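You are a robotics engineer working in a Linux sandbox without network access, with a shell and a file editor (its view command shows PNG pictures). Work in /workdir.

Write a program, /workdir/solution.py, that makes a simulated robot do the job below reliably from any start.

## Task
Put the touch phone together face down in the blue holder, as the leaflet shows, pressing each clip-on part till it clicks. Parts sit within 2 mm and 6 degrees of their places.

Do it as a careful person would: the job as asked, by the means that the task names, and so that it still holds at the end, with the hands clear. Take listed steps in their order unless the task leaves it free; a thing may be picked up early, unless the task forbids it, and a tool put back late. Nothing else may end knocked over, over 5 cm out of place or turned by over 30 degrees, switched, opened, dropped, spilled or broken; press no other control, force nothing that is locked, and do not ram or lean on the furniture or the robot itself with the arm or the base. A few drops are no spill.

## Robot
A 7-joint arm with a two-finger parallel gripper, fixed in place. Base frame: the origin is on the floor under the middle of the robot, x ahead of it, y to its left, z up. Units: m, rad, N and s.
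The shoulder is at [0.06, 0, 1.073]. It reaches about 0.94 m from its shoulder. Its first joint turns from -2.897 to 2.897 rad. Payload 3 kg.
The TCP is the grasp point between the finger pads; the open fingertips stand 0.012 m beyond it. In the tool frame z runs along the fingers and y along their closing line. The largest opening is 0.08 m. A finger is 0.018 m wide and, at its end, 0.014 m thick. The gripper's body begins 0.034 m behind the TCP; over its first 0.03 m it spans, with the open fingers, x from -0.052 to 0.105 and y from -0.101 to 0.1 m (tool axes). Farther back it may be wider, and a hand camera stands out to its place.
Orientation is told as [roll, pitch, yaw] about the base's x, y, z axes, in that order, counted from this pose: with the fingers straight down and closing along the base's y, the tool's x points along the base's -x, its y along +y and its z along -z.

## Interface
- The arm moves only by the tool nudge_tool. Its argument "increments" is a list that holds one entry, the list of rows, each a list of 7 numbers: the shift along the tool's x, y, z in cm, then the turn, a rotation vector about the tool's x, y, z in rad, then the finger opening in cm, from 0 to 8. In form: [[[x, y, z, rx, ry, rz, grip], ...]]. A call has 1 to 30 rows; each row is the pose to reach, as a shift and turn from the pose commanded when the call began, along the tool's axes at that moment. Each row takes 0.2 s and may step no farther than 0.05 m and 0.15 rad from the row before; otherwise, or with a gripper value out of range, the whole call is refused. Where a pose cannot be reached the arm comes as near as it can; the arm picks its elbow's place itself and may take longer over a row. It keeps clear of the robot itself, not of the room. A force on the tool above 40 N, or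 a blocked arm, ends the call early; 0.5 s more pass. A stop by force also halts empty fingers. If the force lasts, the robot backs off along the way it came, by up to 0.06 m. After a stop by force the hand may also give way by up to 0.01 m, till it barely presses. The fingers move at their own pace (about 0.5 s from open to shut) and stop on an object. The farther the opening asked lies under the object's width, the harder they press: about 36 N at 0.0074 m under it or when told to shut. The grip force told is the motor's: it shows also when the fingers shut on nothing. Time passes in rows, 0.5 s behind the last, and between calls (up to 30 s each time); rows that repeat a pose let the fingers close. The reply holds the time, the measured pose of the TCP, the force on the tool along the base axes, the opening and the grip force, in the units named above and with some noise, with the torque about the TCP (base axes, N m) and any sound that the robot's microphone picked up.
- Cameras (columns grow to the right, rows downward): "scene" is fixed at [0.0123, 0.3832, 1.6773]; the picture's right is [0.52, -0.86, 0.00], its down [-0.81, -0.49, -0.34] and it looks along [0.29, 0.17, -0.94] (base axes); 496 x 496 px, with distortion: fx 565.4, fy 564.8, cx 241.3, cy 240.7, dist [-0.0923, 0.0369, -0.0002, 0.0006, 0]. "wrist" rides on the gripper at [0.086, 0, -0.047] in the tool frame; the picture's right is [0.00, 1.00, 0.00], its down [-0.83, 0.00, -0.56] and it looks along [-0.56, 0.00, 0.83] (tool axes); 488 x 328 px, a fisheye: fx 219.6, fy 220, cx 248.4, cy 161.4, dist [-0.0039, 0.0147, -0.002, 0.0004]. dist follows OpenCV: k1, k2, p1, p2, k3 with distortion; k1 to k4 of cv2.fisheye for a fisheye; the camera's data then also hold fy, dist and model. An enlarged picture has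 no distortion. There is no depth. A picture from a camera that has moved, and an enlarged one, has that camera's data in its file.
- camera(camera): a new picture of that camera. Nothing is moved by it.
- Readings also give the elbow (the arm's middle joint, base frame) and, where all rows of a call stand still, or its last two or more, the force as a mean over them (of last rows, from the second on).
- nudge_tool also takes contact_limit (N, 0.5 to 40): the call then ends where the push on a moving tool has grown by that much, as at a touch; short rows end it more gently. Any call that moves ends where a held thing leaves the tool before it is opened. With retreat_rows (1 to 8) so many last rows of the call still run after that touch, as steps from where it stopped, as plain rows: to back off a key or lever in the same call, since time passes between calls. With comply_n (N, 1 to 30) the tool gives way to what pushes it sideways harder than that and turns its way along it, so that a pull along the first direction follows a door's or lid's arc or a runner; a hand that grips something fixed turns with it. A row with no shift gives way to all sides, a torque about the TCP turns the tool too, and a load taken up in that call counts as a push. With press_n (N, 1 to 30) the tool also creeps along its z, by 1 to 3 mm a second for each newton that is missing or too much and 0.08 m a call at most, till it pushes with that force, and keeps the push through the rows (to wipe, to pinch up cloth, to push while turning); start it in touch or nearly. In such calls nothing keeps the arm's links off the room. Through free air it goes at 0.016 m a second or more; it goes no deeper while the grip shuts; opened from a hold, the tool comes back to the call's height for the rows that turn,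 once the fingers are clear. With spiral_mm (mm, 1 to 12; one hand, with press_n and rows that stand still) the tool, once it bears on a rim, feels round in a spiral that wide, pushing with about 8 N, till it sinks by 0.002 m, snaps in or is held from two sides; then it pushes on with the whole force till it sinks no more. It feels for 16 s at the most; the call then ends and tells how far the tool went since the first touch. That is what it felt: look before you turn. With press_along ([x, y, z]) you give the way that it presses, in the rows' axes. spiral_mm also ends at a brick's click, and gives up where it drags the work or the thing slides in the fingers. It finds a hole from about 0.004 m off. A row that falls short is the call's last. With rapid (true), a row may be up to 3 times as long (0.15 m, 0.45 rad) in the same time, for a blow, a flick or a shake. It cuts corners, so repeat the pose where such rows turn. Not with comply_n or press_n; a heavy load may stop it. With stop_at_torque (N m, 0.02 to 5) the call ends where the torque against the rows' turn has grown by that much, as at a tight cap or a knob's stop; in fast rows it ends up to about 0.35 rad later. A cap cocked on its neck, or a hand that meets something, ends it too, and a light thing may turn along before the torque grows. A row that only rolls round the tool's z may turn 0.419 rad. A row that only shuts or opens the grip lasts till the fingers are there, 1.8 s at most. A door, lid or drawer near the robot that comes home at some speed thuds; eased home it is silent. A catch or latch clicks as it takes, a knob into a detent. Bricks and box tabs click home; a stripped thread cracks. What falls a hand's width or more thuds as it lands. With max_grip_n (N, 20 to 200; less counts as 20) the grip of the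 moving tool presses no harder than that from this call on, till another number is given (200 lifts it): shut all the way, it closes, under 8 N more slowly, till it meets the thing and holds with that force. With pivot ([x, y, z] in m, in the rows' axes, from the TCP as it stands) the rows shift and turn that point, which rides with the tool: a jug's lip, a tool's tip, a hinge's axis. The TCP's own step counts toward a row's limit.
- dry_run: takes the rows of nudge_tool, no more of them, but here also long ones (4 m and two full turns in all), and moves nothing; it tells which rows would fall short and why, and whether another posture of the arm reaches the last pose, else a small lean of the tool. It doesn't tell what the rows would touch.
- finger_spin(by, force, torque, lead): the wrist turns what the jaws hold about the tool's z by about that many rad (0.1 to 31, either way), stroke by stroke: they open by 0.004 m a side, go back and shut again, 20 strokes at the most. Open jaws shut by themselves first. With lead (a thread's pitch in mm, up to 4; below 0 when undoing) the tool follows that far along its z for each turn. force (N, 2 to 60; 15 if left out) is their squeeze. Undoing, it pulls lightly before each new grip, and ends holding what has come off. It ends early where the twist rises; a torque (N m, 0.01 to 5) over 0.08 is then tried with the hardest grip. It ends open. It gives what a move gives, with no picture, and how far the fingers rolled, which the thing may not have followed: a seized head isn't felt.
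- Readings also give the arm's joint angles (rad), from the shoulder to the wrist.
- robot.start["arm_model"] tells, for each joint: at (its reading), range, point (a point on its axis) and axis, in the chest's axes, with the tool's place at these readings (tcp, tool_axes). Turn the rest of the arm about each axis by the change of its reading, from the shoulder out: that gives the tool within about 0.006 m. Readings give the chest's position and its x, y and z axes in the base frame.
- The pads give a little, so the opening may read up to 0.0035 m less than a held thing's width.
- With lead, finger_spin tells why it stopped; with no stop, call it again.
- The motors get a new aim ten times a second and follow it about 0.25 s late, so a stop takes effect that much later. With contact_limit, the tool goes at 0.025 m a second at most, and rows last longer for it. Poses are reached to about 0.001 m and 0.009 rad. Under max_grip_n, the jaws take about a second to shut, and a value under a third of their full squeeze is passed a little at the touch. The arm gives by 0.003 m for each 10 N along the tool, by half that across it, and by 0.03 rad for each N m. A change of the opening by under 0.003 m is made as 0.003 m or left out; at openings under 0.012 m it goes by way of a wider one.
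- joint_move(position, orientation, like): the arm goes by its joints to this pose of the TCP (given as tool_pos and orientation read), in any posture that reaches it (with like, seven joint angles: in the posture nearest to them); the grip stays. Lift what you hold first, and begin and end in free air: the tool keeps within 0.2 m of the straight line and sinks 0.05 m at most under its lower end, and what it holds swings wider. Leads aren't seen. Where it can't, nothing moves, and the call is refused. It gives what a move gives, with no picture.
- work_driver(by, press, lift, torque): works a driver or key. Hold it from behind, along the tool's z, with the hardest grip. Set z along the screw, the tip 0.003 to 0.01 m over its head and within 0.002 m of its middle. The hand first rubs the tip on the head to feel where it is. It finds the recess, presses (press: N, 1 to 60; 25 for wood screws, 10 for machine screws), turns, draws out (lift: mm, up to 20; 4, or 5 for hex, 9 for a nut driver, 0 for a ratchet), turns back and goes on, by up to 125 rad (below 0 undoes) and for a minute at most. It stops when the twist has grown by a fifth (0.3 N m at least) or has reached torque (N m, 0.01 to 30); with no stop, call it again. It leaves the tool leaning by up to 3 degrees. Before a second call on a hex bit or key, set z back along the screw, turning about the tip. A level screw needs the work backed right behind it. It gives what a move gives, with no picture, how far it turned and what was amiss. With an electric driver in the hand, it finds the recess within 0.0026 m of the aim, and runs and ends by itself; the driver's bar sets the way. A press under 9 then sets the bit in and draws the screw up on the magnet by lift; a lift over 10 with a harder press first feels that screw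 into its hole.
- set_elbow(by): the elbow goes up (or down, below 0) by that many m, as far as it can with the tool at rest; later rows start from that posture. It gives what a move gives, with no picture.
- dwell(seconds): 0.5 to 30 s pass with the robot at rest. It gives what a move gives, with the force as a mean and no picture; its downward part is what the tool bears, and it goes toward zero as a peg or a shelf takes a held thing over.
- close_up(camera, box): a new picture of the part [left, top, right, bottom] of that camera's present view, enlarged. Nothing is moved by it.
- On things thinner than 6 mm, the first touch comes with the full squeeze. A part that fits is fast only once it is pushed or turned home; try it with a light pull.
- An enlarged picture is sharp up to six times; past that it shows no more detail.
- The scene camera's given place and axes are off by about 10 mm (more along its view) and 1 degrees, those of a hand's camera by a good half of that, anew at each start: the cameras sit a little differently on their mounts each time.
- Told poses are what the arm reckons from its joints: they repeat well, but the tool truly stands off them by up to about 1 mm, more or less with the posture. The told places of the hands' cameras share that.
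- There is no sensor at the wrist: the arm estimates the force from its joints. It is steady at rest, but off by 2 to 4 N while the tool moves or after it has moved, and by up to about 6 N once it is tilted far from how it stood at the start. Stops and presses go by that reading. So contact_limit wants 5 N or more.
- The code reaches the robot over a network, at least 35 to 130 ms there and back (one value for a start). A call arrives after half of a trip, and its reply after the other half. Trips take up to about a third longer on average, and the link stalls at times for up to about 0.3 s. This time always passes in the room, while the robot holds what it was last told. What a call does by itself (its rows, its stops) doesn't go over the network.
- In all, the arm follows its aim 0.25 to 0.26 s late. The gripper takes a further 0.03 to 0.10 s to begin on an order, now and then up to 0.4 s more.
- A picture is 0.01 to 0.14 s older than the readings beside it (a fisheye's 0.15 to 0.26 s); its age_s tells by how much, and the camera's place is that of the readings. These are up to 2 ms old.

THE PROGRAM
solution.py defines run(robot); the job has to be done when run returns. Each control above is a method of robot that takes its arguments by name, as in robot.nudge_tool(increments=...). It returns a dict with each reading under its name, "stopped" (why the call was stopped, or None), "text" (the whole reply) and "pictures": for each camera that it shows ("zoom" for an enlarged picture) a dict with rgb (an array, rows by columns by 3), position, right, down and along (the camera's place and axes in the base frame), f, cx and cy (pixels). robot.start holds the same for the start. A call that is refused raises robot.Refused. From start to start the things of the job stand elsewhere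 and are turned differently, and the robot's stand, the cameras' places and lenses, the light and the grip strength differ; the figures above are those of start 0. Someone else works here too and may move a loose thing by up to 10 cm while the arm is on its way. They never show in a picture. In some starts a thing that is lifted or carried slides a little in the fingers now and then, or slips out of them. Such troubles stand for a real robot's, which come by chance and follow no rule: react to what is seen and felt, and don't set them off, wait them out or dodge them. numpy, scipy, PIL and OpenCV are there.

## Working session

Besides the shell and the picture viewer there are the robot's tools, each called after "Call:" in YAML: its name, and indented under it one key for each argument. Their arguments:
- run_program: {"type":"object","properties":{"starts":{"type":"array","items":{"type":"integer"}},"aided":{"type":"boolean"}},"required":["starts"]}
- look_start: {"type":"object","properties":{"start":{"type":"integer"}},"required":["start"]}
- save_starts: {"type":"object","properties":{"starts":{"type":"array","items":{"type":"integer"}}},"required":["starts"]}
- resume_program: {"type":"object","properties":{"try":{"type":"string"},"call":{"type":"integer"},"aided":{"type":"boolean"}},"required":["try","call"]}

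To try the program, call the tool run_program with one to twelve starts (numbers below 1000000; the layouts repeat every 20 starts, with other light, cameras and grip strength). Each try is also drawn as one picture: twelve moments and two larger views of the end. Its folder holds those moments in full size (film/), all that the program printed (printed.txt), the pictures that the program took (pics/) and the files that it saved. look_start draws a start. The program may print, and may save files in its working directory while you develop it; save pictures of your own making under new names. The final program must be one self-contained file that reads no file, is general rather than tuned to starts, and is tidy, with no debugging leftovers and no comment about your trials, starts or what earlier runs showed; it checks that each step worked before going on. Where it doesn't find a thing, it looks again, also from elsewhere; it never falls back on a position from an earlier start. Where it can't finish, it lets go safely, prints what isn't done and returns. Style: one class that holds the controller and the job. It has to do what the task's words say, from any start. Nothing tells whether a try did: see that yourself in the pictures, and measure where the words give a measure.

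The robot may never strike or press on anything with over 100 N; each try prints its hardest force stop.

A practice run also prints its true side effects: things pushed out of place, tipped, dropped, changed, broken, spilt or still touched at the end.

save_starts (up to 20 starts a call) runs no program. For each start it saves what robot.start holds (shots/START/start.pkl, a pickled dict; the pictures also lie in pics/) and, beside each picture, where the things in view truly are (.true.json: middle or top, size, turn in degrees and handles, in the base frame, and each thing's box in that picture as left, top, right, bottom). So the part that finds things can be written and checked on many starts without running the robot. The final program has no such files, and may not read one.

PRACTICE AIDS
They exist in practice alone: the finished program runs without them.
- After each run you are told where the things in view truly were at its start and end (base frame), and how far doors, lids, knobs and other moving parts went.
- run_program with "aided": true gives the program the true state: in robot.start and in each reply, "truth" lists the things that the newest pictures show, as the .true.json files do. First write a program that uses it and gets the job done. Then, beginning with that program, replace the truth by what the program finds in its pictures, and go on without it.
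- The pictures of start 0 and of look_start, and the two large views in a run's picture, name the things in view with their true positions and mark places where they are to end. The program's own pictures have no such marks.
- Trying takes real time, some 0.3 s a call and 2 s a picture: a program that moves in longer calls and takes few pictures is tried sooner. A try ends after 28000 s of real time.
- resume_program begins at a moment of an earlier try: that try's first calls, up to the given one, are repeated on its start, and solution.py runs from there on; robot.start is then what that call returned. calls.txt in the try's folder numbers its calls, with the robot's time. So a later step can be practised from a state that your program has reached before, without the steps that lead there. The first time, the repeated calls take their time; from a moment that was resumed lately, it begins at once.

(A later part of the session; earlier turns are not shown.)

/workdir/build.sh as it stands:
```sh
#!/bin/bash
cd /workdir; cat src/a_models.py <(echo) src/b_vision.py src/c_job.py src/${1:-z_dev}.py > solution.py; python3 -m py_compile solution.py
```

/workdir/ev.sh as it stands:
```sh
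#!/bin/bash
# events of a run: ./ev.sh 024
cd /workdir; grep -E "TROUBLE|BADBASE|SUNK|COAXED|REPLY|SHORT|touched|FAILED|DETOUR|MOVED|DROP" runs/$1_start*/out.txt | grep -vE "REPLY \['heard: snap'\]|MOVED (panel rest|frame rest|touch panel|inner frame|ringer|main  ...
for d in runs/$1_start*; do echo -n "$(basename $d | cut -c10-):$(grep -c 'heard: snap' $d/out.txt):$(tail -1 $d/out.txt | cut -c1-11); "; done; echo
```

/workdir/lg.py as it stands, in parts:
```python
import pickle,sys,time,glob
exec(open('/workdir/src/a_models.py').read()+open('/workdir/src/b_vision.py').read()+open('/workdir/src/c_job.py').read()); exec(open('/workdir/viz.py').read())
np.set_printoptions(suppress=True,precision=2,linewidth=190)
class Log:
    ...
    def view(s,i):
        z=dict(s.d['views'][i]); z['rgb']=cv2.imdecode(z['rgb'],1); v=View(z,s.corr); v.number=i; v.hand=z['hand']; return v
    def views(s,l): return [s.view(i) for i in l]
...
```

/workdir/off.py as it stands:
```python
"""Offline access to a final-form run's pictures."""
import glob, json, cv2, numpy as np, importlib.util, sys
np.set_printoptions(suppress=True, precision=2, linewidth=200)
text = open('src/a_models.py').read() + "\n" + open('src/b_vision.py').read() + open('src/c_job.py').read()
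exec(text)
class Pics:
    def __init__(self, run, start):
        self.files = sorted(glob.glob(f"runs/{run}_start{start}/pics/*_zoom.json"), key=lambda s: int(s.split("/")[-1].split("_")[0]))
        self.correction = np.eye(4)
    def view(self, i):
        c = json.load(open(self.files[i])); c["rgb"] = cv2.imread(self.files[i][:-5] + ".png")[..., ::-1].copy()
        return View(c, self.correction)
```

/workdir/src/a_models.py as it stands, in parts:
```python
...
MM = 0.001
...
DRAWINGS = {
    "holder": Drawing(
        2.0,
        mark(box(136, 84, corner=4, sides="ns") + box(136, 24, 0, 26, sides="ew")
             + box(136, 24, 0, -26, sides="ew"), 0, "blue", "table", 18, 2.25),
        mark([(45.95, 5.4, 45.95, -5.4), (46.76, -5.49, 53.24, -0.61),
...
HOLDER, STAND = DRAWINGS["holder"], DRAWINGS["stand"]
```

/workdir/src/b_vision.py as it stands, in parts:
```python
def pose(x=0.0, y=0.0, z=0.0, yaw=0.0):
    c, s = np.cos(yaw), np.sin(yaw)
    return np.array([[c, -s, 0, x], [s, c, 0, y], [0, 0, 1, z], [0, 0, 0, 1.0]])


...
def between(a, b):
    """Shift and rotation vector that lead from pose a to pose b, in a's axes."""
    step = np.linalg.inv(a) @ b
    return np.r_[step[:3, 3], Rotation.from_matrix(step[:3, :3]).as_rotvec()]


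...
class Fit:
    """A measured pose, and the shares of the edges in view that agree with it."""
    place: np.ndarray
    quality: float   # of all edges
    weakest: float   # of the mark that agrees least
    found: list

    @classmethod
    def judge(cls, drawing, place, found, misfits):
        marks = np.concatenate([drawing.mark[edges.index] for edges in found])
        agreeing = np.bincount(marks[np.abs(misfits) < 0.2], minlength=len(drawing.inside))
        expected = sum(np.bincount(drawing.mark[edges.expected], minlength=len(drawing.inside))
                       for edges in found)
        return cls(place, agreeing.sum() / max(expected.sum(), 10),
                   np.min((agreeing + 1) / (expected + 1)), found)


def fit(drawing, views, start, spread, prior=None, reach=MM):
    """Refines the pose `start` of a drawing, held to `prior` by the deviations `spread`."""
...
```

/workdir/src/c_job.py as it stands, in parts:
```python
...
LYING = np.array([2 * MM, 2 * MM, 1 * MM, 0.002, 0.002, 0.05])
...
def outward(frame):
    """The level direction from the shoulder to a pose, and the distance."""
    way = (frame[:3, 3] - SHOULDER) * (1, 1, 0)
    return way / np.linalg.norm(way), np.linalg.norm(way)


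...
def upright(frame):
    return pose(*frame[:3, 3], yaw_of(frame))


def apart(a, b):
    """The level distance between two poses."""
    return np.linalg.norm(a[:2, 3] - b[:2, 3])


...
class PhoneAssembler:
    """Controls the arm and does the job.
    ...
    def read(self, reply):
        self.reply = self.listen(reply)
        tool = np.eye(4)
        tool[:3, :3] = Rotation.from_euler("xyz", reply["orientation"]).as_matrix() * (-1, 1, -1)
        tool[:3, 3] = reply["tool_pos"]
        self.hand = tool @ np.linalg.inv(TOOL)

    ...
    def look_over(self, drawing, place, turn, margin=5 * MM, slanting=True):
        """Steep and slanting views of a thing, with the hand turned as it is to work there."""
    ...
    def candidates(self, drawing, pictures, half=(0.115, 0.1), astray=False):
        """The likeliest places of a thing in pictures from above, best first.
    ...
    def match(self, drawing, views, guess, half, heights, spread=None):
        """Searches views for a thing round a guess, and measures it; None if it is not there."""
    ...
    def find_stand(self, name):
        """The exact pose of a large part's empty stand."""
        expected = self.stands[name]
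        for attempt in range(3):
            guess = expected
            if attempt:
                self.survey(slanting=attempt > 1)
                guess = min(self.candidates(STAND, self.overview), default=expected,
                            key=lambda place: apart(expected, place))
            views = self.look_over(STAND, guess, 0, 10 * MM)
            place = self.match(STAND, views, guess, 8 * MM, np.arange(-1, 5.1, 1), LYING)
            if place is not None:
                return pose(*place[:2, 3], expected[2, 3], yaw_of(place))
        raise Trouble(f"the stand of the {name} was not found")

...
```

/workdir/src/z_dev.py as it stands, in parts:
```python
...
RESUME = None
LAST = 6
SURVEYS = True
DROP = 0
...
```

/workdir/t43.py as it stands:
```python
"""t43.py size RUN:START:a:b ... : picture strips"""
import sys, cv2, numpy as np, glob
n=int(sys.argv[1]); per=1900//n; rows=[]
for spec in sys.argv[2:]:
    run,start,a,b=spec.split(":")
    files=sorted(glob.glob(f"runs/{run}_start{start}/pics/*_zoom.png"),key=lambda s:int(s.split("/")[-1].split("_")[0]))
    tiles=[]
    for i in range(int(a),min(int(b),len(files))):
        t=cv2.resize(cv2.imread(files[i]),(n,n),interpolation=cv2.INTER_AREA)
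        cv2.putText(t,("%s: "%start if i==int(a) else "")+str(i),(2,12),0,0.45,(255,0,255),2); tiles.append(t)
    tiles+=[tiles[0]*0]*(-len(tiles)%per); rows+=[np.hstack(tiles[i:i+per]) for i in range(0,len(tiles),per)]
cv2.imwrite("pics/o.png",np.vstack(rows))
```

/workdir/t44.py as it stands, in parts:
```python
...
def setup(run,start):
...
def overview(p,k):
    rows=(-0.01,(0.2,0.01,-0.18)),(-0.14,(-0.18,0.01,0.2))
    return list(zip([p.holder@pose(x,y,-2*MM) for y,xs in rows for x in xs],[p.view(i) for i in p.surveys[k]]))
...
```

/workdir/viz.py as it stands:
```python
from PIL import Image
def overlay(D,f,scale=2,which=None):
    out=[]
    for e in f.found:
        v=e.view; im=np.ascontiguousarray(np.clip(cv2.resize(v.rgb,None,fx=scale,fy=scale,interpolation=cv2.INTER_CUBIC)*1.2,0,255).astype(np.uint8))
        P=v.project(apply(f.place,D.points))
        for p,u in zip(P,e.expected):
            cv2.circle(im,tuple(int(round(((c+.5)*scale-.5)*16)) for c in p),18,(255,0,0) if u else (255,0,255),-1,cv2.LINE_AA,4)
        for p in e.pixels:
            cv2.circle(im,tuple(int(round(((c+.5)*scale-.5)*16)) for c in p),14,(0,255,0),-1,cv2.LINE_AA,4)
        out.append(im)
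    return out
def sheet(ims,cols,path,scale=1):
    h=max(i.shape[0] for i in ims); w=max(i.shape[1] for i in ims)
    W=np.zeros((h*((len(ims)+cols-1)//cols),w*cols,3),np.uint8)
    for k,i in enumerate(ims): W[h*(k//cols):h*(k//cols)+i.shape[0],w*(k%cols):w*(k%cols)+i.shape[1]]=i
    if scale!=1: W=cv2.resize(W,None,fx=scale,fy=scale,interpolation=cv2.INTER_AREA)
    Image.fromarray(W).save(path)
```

```bash
cd /workdir; python3 - <<'E'
import glob,re,collections
t=collections.defaultdict(list)
for d in sorted(glob.glob("runs/040_start*")):
    key=None
    for l in open(d+"/out.txt"):
        if "SEARCH" in l: key=l.split("SEARCH ")[1].strip(); t[key].append([])
        elif "candidate" in l and key: t[key][-1].append(l.split()[2][1:])
        else: key=None
for n in [k[5:] for k in t if k.startswith("True")]:
    print("%-15s"%n," | ".join("%-8s"%" ".join(c[:2]) for c in t["False "+n])," || slanting"," | ".join("%-8s"%" ".join(c[:2]) for c in t["True "+n]))
E
./ev.sh 040; grep -h "match stand" runs/040*/out.txt | cut -c1-100; for d in runs/040*; do sed -n '/===== camera/,$p' $d/out.txt | grep -E "candidate|match cam" | cut -c1-100; done; grep -E "=====|match|candidate" runs/040_start101/out.txt | sed -n '/=====/,$p' | cut -c1-100 | head -50
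```

```text
touch panel     .74 .53  | .80 .55  | .74 .56  | .77 .54   || slanting .76 .53  | .80 .56  | .76 .54  | .77 .53 
display module  .85 .42  | .86 .47  | .83 .48  | .85 .46   || slanting .82 .44  | .86 .47  | .85 .46  | .83 .44 
home button     .60 .48  | .55 .44  | .58 .47  | .59 .43   || slanting .59 .46  | .54 .45  | .58 .45  | .59 .42 
earpiece        .66 .55  | .64 .50  | .64 .50  | .68 .49   || slanting .63 .51  | .68 .51  | .68 .49  | .69 .50 
main board      .58      | .63      | .59      | .61       || slanting .57      | .63      | .59      | .61     
camera                   | .61 .45  | .41      | .42       || slanting .71 .44  | .72 .44  | .62      | .62 .44 
shield can      .77 .41  | .68      | .72 .41  | .66       || slanting .77 .44  | .68      | .69 .42  | .71 .42 
inner frame     .74      | .80      | .75      | .72 .40   || slanting .73      | .79      | .79      | .78     
coin motor      .60 .54  | .77 .57  | .75 .55  | .63 .54   || slanting .52 .50  | .66 .51  | .64 .47  | .53 .52 
ringer          .51      | .55      | .57      | .52       || slanting .48      | .56      | .62      | .52     
memory card     .54 .42  | .74 .41  | .64 .41  | .55 .43   || slanting .53 .48  | .61 .45  | .52 .42  | .54 .46 
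sim card        .68 .42  | .62      | .67      | .65       || slanting .76 .47  | .77 .42  | .74 .44  | .76     
battery         .65      | .65      | .63      | .62       || slanting .66      | .66      | .66      | .65     
back cover      .65 .42  | .67      | .62 .42  | .65 .44   || slanting .58 .44  | .61 .41  | .53 .43  | .55 .46 
101:c99 REPLY ['stopped in row 4: the held thing left the tool; the commande']
101:c99 TROUBLE the arm was stopped on its way: stopped in row 4: the held thing left the tool; the commanded pose is now the measured one [-121.21  -
101:c178 REPLY ['stopped in row 10: the held thing left the tool; the command']
101:c178 TROUBLE the arm was stopped on its way: stopped in row 10: the held thing left the tool; the commanded pose is now the measured one [    0.5 
101:c189 touched [    0.       0.3      4.18     1.72    -1.99 -1576.48]
101:c189 TROUBLE the fingers found no room beside the earpiece [   -2.91   -36.42     3.95     7.17     8.22 -1434.54]
101:c198 touched [ 0.33  1.28  3.11  6.92  6.02 -0.81]
101:c198 TROUBLE the fingers found no room beside the earpiece [ -2.66 -35.67   3.15  12.47 -20.19 141.55]
101:c207 touched [    0.14    -7.8      0.41    -3.87    -1.45 -1569.52]
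101:c248 COAXED earpiece [-0.06  0.26  0.32 -3.01  4.    3.04] [1.8, -0.4, 1.3]
108:c140 COAXED home button [ 0.31  0.58  1.36 -2.    2.    0.2 ] [0.2, 0.5, 4.6]
101:1:c359 DONE; 107:1:c271 DONE; 108:1:c306 DONE; 114:1:c316 DONE; 
c271 match stand 0.72 [-0.11 -0.14 -0.26 -0.06  0.27 -0.17] q=0.89 w=0.89 fit#33 v88
c352 match stand 0.72 [ 0.25  0.28 -0.09  0.03  0.26 -0.14] q=0.88 w=0.88 fit#41 v112
c185 match stand 0.69 [ 0.12 -0.03 -0.28  0.03 -0.53 -0.23] q=0.86 w=0.86 fit#22 v65
c264 match stand 0.71 [-0.58  0.68 -0.13 -0.05 -0.55 -0.54] q=0.89 w=0.89 fit#30 v89
c199 match stand 0.75 [ 0.09  0.03  0.61  0.52 -2.18 -0.24] q=0.92 w=0.92 fit#24 v70
c299 match stand 0.76 [-0.66 -0.01  0.37  0.29 -0.67  0.22] q=0.84 w=0.84 fit#32 v101
c100 match stand 0.75 [-0.11 -0.03  0.63  0.05 -1.22 -0.32] q=0.87 w=0.87 fit#8 v41
c215 match stand 0.77 [ 0.4   0.23  0.58 -0.02 -1.11  2.78] q=0.88 w=0.88 fit#24 v78
c309 match stand 0.75 [ 0.36  0.2   0.46 -0.19 -0.89 -0.68] q=0.86 w=0.86 fit#32 v108
c319 candidate 0.42 [  78.8 -160.8   -2.     0. ]
c323 match camera 0.82 [ 0.97  0.41  0.26  0.01  0.17 10.05] q=0.97 w=0.94 fit#38 v106
c340 match camera 0.75 [ 0.11  0.13  1.36  5.11  3.44 -5.73] q=0.95 w=0.90 fit#40 v110
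c231 candidate 0.61 [  80.4 -140.8   -2.    -0. ]
c235 match camera 0.85 [   0.21   -0.49    0.53    0.03    0.09 -100.71] q=0.96 w=0.91 fit#27 v83
c253 match camera 0.76 [-0.29  0.13  0.92  4.57  7.33  5.91] q=0.97 w=0.94 fit#29 v87
c262 candidate 0.59 [  79.6 -152.    -2.  -200. ]
c266 match camera 0.80 [  0.62   0.14   0.38  -0.13   0.12 124.14] q=0.99 w=0.96 fit#29 v94
c288 match camera 0.76 [-0.82 -0.44  1.32 -0.41  5.68  5.05] q=0.97 w=0.92 fit#31 v99
c273 candidate 0.62 [  81.2 -160.    -2.  -200. ]
c273 candidate 0.42 [ -76.8  -60.8   -2.  -200. ]
c277 match camera 0.83 [  0.2   -0.25  -0.26   0.     0.23 201.22] q=0.96 w=0.91 fit#29 v102
c297 match camera 0.73 [ 0.76  0.01  1.02 18.43 10.02  2.59] q=0.90 w=0.77 fit#31 v106
c52 ===== touch panel
c56 candidate 0.74 [-178.49 -129.33   -2.     -0.18]
c56 candidate 0.53 [ 209.   -147.4    -2.     99.82]
c56 candidate 0.46 [-142.5  -181.84   -2.     33.16]
c62 match touch panel 0.79 [ 0.69 -1.67  0.01  0.53  1.15 -0.05] q=0.95 w=0.92 fit#3 v26
c82 match touch panel 0.75 [-0.16  0.    0.1   1.98  0.39 -0.27] q=0.94 w=0.89 fit#5 v31
c82 ===== display module
c88 candidate 0.85 [-178.48  -47.33   -2.     -0.18]
c88 candidate 0.42 [-193.49 -129.33   -2.     -0.18]
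c92 match display module 0.83 [ 0.51  0.27  0.06 -0.92 -4.12 -0.39] q=0.97 w=0.97 fit#7 v37
c104 candidate 0.85 [-158.56  -48.28   -2.    -51.5 ]
c108 match display module 0.86 [  0.55  -0.36   1.05  -1.73 -10.81  25.21] q=1.00 w=1.00 fit#9 v41
c125 match display module 0.82 [-0.42  0.11 -0.31 -4.02 -8.61  0.21] q=0.98 w=0.98 fit#11 v45
c125 ===== home button
c129 candidate 0.60 [ -15.6  -161.46   -2.     99.82]
c129 candidate 0.48 [ 232.81 -137.51   -2.     -0.18]
c129 candidate 0.43 [230.42 -67.91  -2.    -0.18]
c133 match home button 0.77 [  -0.33    0.15   -0.46   -0.3    -0.11 -100.89] q=0.94 w=0.88 fit#13 v
c162 match home button 0.75 [ -0.07  -0.58   0.18 -14.65   5.36  16.91] q=0.95 w=0.92 fit#16 v54
c162 ===== earpiece
c166 candidate 0.66 [ -63.6  -162.26   -2.     -0.18]
c166 candidate 0.55 [-143.2  -150.24   -2.     -0.18]
c166 candidate 0.54 [-212.8  -151.03   -2.     -0.18]
c170 match earpiece 0.87 [-0.51  0.22  0.15 -0.24  0.   12.14] q=1.00 w=1.00 fit#18 v59
c183 candidate 0.62 [  -1.89  -37.16   10.   3141.59]
c183 candidate 0.56 [ -35.49   -3.56   10.   3141.59]
c183 candidate 0.51 [ -35.49  -19.56   -2.   3141.59]
c187 match earpiece 0.71 [ -0.99   0.48   2.77  10.     3.02 141.93] q=0.93 w=0.88 fit#20 v63
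c192 candidate 0.64 [  -2.08  -37.47   10.   3141.59]
c192 candidate 0.54 [ -40.48    2.53   -2.   3141.59]
c192 candidate 0.51 [ -39.68  -16.67  -14.   3141.59]
c196 match earpiece 0.72 [ -0.64   0.51   3.02   5.98 -26.69 142.25] q=0.91 w=0.84 fit#21 v66
c201 candidate 0.64 [ -1.93 -37.76  10.     0.  ]
c201 candidate 0.52 [-30.73 -20.96  10.     0.  ]
c201 candidate 0.51 [-35.53  -3.36  10.     0.  ]
c205 match earpiece 0.72 [ -0.98   1.11   2.82  10.12   4.21 141.97] q=0.94 w=0.89 fit#22 v69
c220 match earpiece 0.88 [-0.31 -0.95  0.07 -0.25 -0.01  0.36] q=1.00 w=1.00 fit#24 v72
c245 match earpiece 0.82 [  1.     0.87   0.46  15.8  -22.55 -47.51] q=0.61 w=0.53 fit#27 v77
c245 match earpiece 0.76 [   1.89    0.69    0.61  -11.38 -309.69    2.68] q=0.98 w=0.96 fit#28 v77
c257 match earpiece 0.87 [  0.03   0.39  -0.3   -9.48 -12.8   -0.04] q=1.00 w=1.00 fit#30 v81
c257 ===== main board
c261 candidate 0.58 [-178.46   33.67   -2.     -0.18]
c267 match main board 0.78 [ 0.46 -0.7   0.11  0.74 -1.5  -0.15] q=0.98 w=0.92 fit#32 v85
c271 match stand 0.72 [-0.11 -0.14 -0.26 -0.06  0.27 -0.17] q=0.89 w=0.89 fit#33 v88
c283 match main board 0.78 [ 0.43  0.38  0.04  0.17  0.42 -0.28] q=0.96 w=0.93 fit#34 v90
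c303 match main board 0.79 [-0.2  -0.23 -0.12 -4.85 -1.02  0.1 ] q=0.95 w=0.90 fit#36 v95
c303 ===== camera
c319 candidate 0.42 [  78.8 -160.8   -2.     0. ]
c323 match camera 0.82 [ 0.97  0.41  0.26  0.01  0.17 10.05] q=0.97 w=0.94 fit#38 v106
c340 match camera 0.75 [ 0.11  0.13  1.36  5.11  3.44 -5.73] q=0.95 w=0.90 fit#40 v110
```

```bash
cd /workdir && python3 t47.py | sed -n '/---/,$p'; python3 t43.py 135 038:101:55:75 039:119:28:44 039:119:83:106 039:114:117:131 039:112:27:41
```

```text
---
0.69 0.67 [ 0.87 -0.19 -0.11  0.01  0.19 -7.55]
0.69 0.68 [ 1.14 -0.2  -0.1   0.01  0.02 -7.38]
0.69 0.72 [ 1.08 -0.19 -0.09  0.01  0.02 -7.37]
0.68 0.72 [ 1.1  -0.19 -0.09  0.01  0.   -7.36]
0.67 0.89 [-2.61 -0.18 -0.18 -0.06 -0.09 -7.26]
0.69 0.89 [-2.61 -0.18 -0.17 -0.06 -0.18 -7.25]
```

View /workdir/pics/o.png

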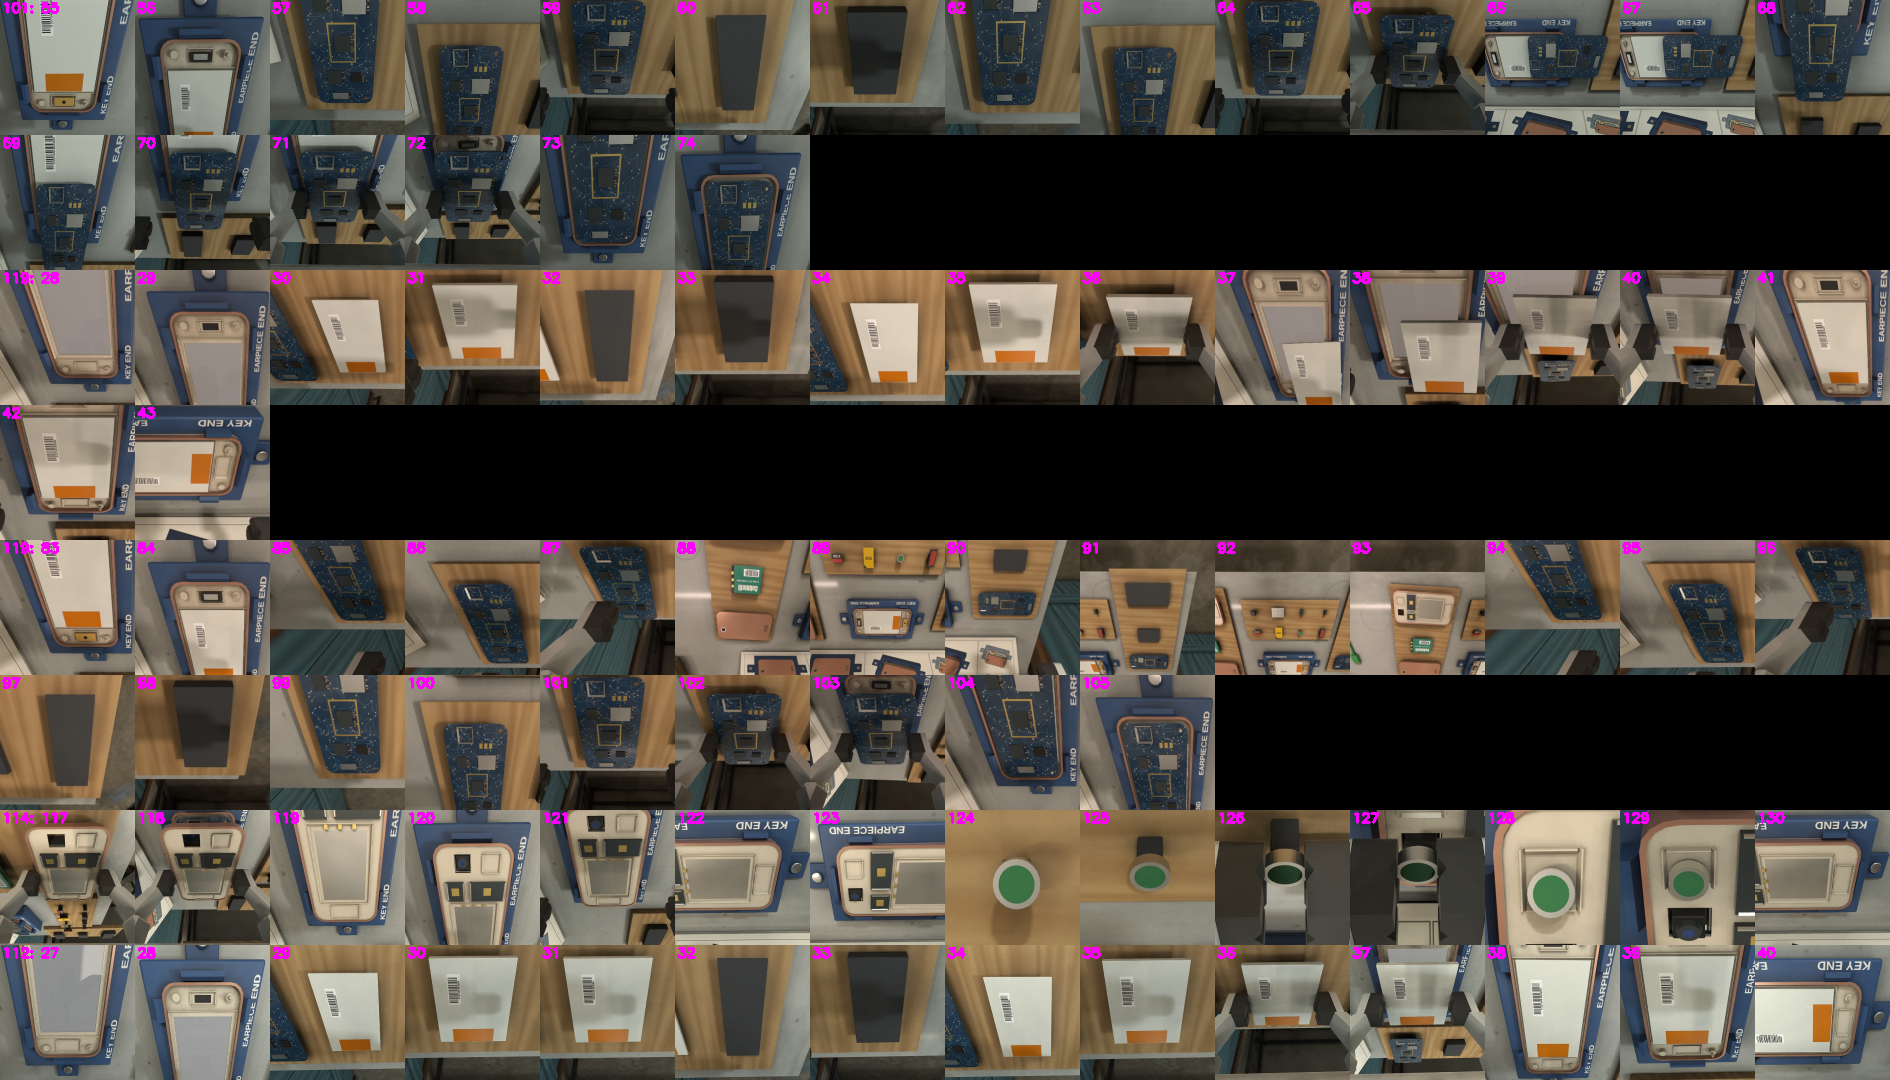

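```bash
cd /workdir && cat > t50.py <<'E'
exec(open('/workdir/lg.py').read())
import re,collections
job=PhoneAssembler.__new__(PhoneAssembler); res={}; rng=np.random.default_rng(0); by=collections.defaultdict(list)
for d in sorted(sum((glob.glob(f"runs/{r}_start*") for r in ("024","025","031","032","040")),[])):
    L=Log(d[5:8]+":"+d.split("start")[1])
    for l in open(d+"/out.txt"):
        m=re.search(r"match ([a-z ]+) ([\d.]+) \[.*q=([\d.]+) w=([\d.]+) fit#(\d+)",l)
        if not m: continue
        s,q,w=map(float,m.groups()[1:4]); _,name,place,nums=L.fits[int(m.group(5))]
        if s+q+w/2>1.35 and (d[5:8]>="032" or name not in ("camera","memory card","sim card")): by[name,bool(apart(place,L.placed["holder"])<0.06)].append((round(s+q+w/2,2),w,d[5:8]+":"+d[14:]+"#"+m.group(5)))
        if name=="stand" and q>0.6:
            for n in (1,2):
                job.note=lambda *w: res.setdefault(n,[]).append((w[2]+w[4].quality+w[4].weakest/2,*np.abs(between(place,w[4].place)[[0,1,5]])*1000))
                job.match(STAND,L.views(nums[:n]),upright(place)@pose(*rng.normal(0,[1,1,0.3])*MM,0.01)@pose(z=-MM),8*MM,np.arange(-1,5.1,1),LYING)
for n,v in res.items(): v=np.array(v); print(n,len(v),"sum",np.sort(v[:,0])[[0,1,2,3,50]],"err",v[:,1:].max(axis=0))
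for k,v in sorted(by.items()): print("%-15s %s n=%d"%(k[0],"seat" if k[1] else "tray",len(v)),"sum",[x[0] for x in sorted(v)[:3]],sorted(v)[len(v)//2][0],"weak",sorted(x[1] for x in v)[:3],sorted(v)[0][2])
E
python3 t50.py; cat > t51.py <<'E'
from t44 import *
exec(open('/workdir/viz.py').read())
p=setup("039",119); job=PhoneAssembler.__new__(PhoneAssembler); job.placed={"holder":p.holder}; fits=[]
job.note=lambda *w: (print("  ",*[("q%.2f w%.2f"%(x.quality,x.weakest) if isinstance(x,Fit) else "" if isinstance(x,Drawing) else x) for x in w]),fits.append(w[-1]))
D=DRAWINGS["main board"]; ims=[]
for k,i in ((1,85),(2,94)):
    g=job.candidates(D,overview(p,k))[0]; print(outward(g)[1])
    job.match(D,[p.view(i+j) for j in range(3)],g,6*MM,np.arange(-1.6,1.7,0.8),LYING); ims+=overlay(D,fits[-1],1)
sheet(ims[:3],3,"pics/o.png")
E
python3 t51.py
```

```text
1 162 sum [1.94 1.95 1.96 1.97 2.08] err [4.7  0.39 1.53]
2 162 sum [1.85 1.87 1.88 1.89 1.99] err [4.59 0.27 2.76]
back cover      tray n=66 sum [2.0, 2.02, 2.08] 2.23 weak [0.63, 0.75, 0.86] 032:10#62
back cover      seat n=35 sum [1.95, 1.96, 1.96] 2.17 weak [0.75, 0.75, 0.78] 024:12#64
battery         tray n=35 sum [2.17, 2.2, 2.21] 2.29 weak [0.84, 0.9, 0.93] 031:39#60
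battery         seat n=35 sum [1.71, 1.86, 1.88] 2.21 weak [0.53, 0.58, 0.59] 032:42#58
camera          tray n=11 sum [2.19, 2.19, 2.23] 2.27 weak [0.91, 0.91, 0.91] 032:42#28
camera          seat n=11 sum [2.01, 2.06, 2.07] 2.12 weak [0.77, 0.85, 0.86] 040:114#31
coin motor      tray n=35 sum [2.31, 2.33, 2.35] 2.37 weak [1.0, 1.0, 1.0] 032:42#40
coin motor      seat n=40 sum [2.03, 2.07, 2.11] 2.23 weak [0.8, 0.86, 0.86] 031:39#45
display module  tray n=58 sum [2.01, 2.04, 2.05] 2.28 weak [0.75, 0.75, 0.76] 024:12#7
display module  seat n=44 sum [2.04, 2.08, 2.08] 2.24 weak [0.69, 0.75, 0.75] 025:28#9
earpiece        tray n=52 sum [1.39, 1.42, 1.43] 2.39 weak [0.37, 0.37, 0.42] 025:38#24
earpiece        seat n=61 sum [1.36, 1.38, 1.41] 2.24 weak [0.51, 0.52, 0.53] 025:29#21
home button     tray n=46 sum [1.88, 1.9, 1.91] 2.1 weak [0.66, 0.66, 0.69] 024:17#11
home button     seat n=53 sum [1.57, 1.94, 1.98] 2.23 weak [0.71, 0.71, 0.76] 024:4#13
inner frame     tray n=35 sum [2.0, 2.09, 2.1] 2.28 weak [0.59, 0.65, 0.67] 024:1#33
inner frame     seat n=37 sum [2.0, 2.01, 2.02] 2.19 weak [0.47, 0.47, 0.57] 024:16#35
main board      tray n=86 sum [1.56, 1.85, 1.88] 2.23 weak [0.45, 0.52, 0.55] 024:17#19
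main board      seat n=53 sum [2.09, 2.11, 2.11] 2.2 weak [0.74, 0.74, 0.78] 040:114#27
memory card     tray n=7 sum [2.23, 2.32, 2.33] 2.34 weak [0.98, 1.0, 1.0] 032:42#48
memory card     seat n=7 sum [2.14, 2.19, 2.19] 2.24 weak [0.92, 0.94, 0.96] 032:42#50
ringer          tray n=35 sum [2.28, 2.28, 2.29] 2.35 weak [1.0, 1.0, 1.0] 024:17#43
ringer          seat n=42 sum [2.04, 2.09, 2.1] 2.27 weak [0.74, 0.75, 0.84] 032:41#48
shield can      tray n=36 sum [2.19, 2.21, 2.24] 2.34 weak [0.88, 0.89, 0.89] 025:31#31
shield can      seat n=48 sum [1.96, 1.97, 1.98] 2.26 weak [0.69, 0.7, 0.71] 031:41#34
sim card        tray n=7 sum [2.31, 2.35, 2.36] 2.36 weak [0.99, 1.0, 1.0] 032:42#52
sim card        seat n=7 sum [2.31, 2.32, 2.33] 2.36 weak [0.97, 0.99, 1.0] 032:46#53
stand           tray n=162 sum [1.71, 1.72, 1.73] 1.98 weak [0.66, 0.68, 0.69] 032:10#67
touch panel     tray n=45 sum [2.02, 2.05, 2.08] 2.17 weak [0.8, 0.81, 0.81] 025:29#3
touch panel     seat n=44 sum [2.0, 2.0, 2.01] 2.19 weak [0.82, 0.83, 0.85] 032:42#5
   candidate 0.6075901389122009 [-178.5  -16.    -2.     0. ]
0.8527566282943746
   match  0.6901013851165771 [ 0.09 -0.62 -0.11 -0.28 -1.36 -0.48] q0.85 w0.23
   candidate 0.5992826223373413 [-178.5  -17.5   -2.     0. ]
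0.8514237196229918
   match  0.6979002952575684 [ 0.06  0.8  -0.28 -0.77 -0.98 -0.19] q0.89 w0.65
```

```bash
cd /workdir && cat > t52.py <<'E'
exec(open('/workdir/lg.py').read())
job=PhoneAssembler.__new__(PhoneAssembler); rows=[]
for d in sorted(sum((glob.glob(f"runs/{r}_start*") for r in ("024","025","031","032","040")),[])):
    L=Log(d[5:8]+":"+d.split("start")[1])
    for kind,name,place,nums in L.fits:
        if kind=="match" and name in ("main board","back cover","display module") and outward(place)[1]>0.805 and apart(place,L.placed["holder"])>0.1:
            r=[]; job.note=lambda *w: r.extend((w[2]+w[4].quality+w[4].weakest/2,w[4].weakest,np.linalg.norm(between(place,w[4].place)[:3])*1000))
            for ns in (nums,nums[:-1]): job.match(DRAWINGS[name],L.views(ns),upright(place)@pose(0.4*MM,0.3*MM),6*MM,np.arange(-1.6,1.7,0.8),LYING)
            rows.append((name,outward(place)[1],*r))
for name in ("main board","back cover","display module"):
    v=np.array([r[1:] for r in rows if r[0]==name]); print(name,len(v),"dist",v[:,0].max().round(3),"all",np.sort(v[:,1])[:3],np.sort(v[:,2])[:3],"steep",np.sort(v[:,4])[:3],np.sort(v[:,5])[:3],v[:,6].max().round(2))
E
python3 t52.py; sed -i 's/for j in range(3)/for j in range(2)/' t51.py; python3 t51.py | grep match
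```

```text
main board 36 dist 0.852 all [1.53 1.81 1.85] [0.48 0.52 0.55] steep [1.63 1.76 1.79] [0.29 0.33 0.43] 0.33
   match  0.7099095582962036 [ 0.   -0.46 -0.39  0.94 -0.93  0.44] q0.86 w0.19
   match  0.7344349026679993 [ 0.07  0.89 -0.38  0.02 -1.02  0.19] q0.91 w0.48Traceback (most recent call last):
  File "/workdir/t52.py", line 11, in <module>
    v=np.array([r[1:] for r in rows if r[0]==name]); print(name,len(v),"dist",v[:,0].max().round(3),"all",np.sort(v[:,1])[:3],np.sort(v[:,2])[:3],"steep",np.sort(v[:,4])[:3],np.sort(v[:,5])[:3],v[:,6].max().round(2))
                                                                              ~^^^^^
IndexError: too many indices for array: array is 1-dimensional, but 2 were indexed
```

```bash
cd /workdir && python3 - <<'E'
s=open('src/b_vision.py').read()
s=s.replace("    weakest: float   # of the mark that agrees least\n","    weakest: float   # of the mark that agrees least; of five or more, one may be hidden\n")
s=s.replace("""        return cls(place, agreeing.sum() / max(expected.sum(), 10),
                   np.min((agreeing + 1) / (expected + 1)), found)
""","""        shares = np.sort((agreeing + 1) / (expected + 1))
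        return cls(place, agreeing.sum() / max(expected.sum(), 10), shares[len(shares) // 5], found)
""")
open('src/b_vision.py','w').write(s)
s=open('src/c_job.py').read()
s=s.replace("views = self.look_over(STAND, guess, 0, 10 * MM)","views = self.look_over(STAND, guess, 0, 10 * MM, slanting=False)")
open('src/c_job.py','w').write(s)
E
sed -i 's/for j in range(2)/for j in range(3)/' t51.py; python3 t51.py | grep match; sed -i 's/for name in ("main board","back cover","display module"):/for name in ("main board",):/' t52.py; python3 t52.py
cat > t53.py <<'E'
"""Wrong part / wrong way round must be rejected."""
exec(open('/workdir/lg.py').read())
import collections
job=PhoneAssembler.__new__(PhoneAssembler); res=collections.defaultdict(list)
for d in sorted(glob.glob("runs/032_start*")):
    L=Log(d[5:8]+":"+d.split("start")[1])
    for kind,name,place,nums in L.fits:
        if kind=="match" and name in ("main board","back cover","touch panel","inner frame"):
            for other in ("main board","inner frame"):
                for yaw in (0,np.pi):
                    if (other==name and not yaw) or (other=="main board")!=(name=="main board"): continue
                    job.note=lambda *w: res[other,name,round(yaw)].append((w[2]+w[4].quality+w[4].weakest/2,w[4].weakest))
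                    job.match(DRAWINGS[other],L.views(nums),upright(place)@pose(yaw=yaw),6*MM,np.arange(-1.6,1.7,0.8),LYING)
for k,v in res.items(): print(k,len(v),np.max(v,axis=0))
E
python3 t53.py
```

```text
   match  0.6901013851165771 [ 0.09 -0.62 -0.11 -0.28 -1.36 -0.48] q0.85 w0.85
   match  0.6979002952575684 [ 0.06  0.8  -0.28 -0.77 -0.98 -0.19] q0.89 w0.88
main board 36 dist 0.852 all [1.6  1.87 2.02] [0.65 0.76 0.84] steep [1.66 2.   2.02] [0.58 0.81 0.84] 0.33
('inner frame', 'touch panel', 0) 17 [0.8  0.08]
('inner frame', 'touch panel', 3) 17 [0.89 0.23]
('main board', 'main board', 3) 34 [1.19 0.19]
('inner frame', 'inner frame', 3) 14 [1.17 0.28]
('inner frame', 'back cover', 0) 20 [0.71 0.06]
('inner frame', 'back cover', 3) 20 [0.76 0.04]
```

```bash
cd /workdir && grep -h "match main board" runs/024_start17/out.txt runs/031_start37/out.txt | cut -c1-120; python3 - <<'E'
exec(open('/workdir/lg.py').read())
L=Log("24:17"); _,n,place,nums=L.fits[19]; D=DRAWINGS[n]
job=PhoneAssembler.__new__(PhoneAssembler); fits=[]
job.note=lambda *w:(print(w[2],w[3],w[4].quality,w[4].weakest),fits.append(w[4]))
job.match(D,L.views(nums),upright(place),6*MM,np.arange(-1.6,1.7,0.8),LYING)
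sheet(overlay(D,fits[0],1),3,"pics/o.png")
for v in L.views(nums): r=fit(D,[v],place,LYING,reach=2*MM); print(r.quality,between(place,r.place)*1000)
E
grep -B8 "fit#19" runs/024_start17/out.txt | cut -c1-120
```

```text
c162 match main board 0.62 [-1.01  0.7  -0.03  0.37  2.65 -1.26] q=0.68 w=0.52 fit#19 v59
c182 match main board 0.67 [ 0.8   0.73  0.14 -0.65  0.   -2.22] q=0.91 w=0.87 fit#20 v68
c200 match main board 0.80 [ 0.47 -0.52 -0.08  1.2   0.24 -1.16] q=0.96 w=0.95 fit#22 v75
c223 match main board 0.82 [-0.14 -0.01 -0.1   8.26 -0.09  8.  ] q=0.92 w=0.86 fit#24 v81
c170 match main board 0.71 [ 0.81 -0.82 -0.06  0.29  0.15 -0.12] q=0.91 w=0.74 fit#21 v57
c186 match main board 0.83 [ 0.16  0.37  0.15 -0.17 -1.13 -0.84] q=0.98 w=0.96 fit#23 v62
c207 match main board 0.83 [-0.11  0.33 -0.02  0.4  -2.88  1.74] q=0.91 w=0.74 fit#25 v68
0.6190087795257568 [-0.    0.   -0.    0.39  2.6  -0.12] 0.6757246376811594 0.6129032258064516
0.9523809523809523 [-0.04 -0.05 -0.31  0.13 -0.73 -0.02]
0.9479166666666666 [-0.01  0.12  0.76  0.39 -1.08 -0.18]
0.828125 [ 0.2  -0.18  0.06 -0.66  0.03  0.27]
c152 ===== main board
c154 drift [-0.05 -0.39 -0.04 -1.14  0.91  0.82]
c156 drift [-0.31 -0.05  0.11 -0.56  2.46  0.87]
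c156 base touch panel [ 0.02  0.17 -0.08 -0.08  0.19 -0.77] q=0.48 w=0.01 fit#18 v57
c156 candidates 0.65[-177.   32.   -2.    0.]
c158 drift [ 0.   -0.33  0.26 -1.88  0.8   0.08]
c160 drift [-0.1  -0.16  0.11 -0.62  0.73 -0.42]
c162 drift [ 0.21  0.15  0.19 -0.58  0.55  0.21]
c162 match main board 0.62 [-1.01  0.7  -0.03  0.37  2.65 -1.26] q=0.68 w=0.52 fit#19 v59
```

View /workdir/pics/o.png

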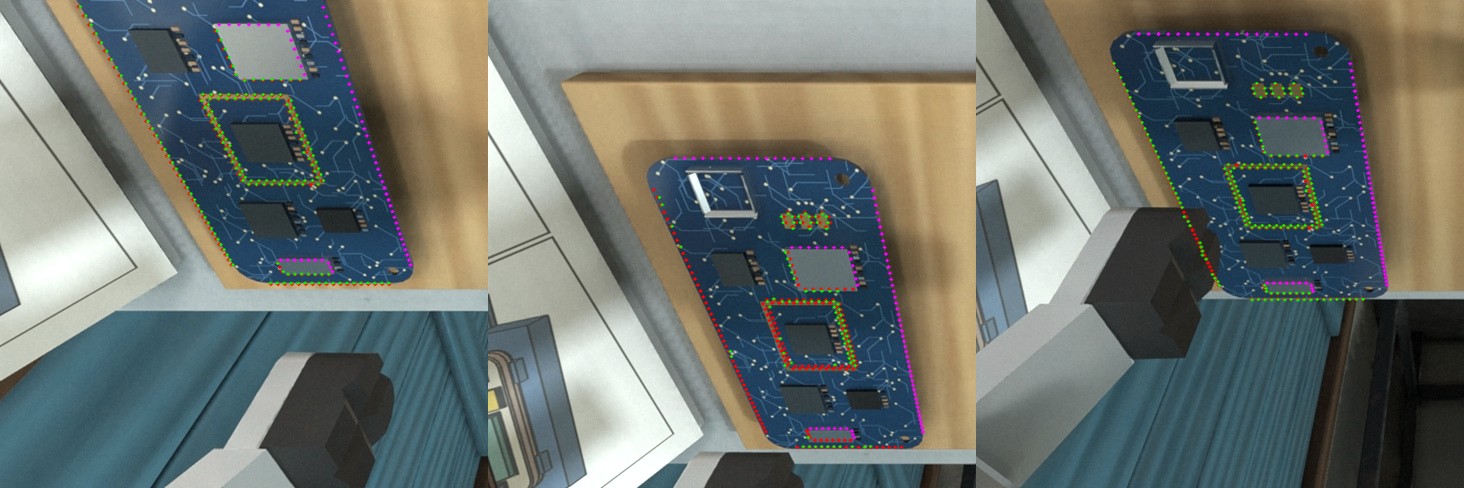

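```bash
cd /workdir && sed -i 's/^LAST = 6/LAST = None/; s/^SURVEYS = True/SURVEYS = False/' src/z_dev.py && cp src/c_job.py src/c_job_v12.bak && ./build.sh
```

```text
(no output)
```

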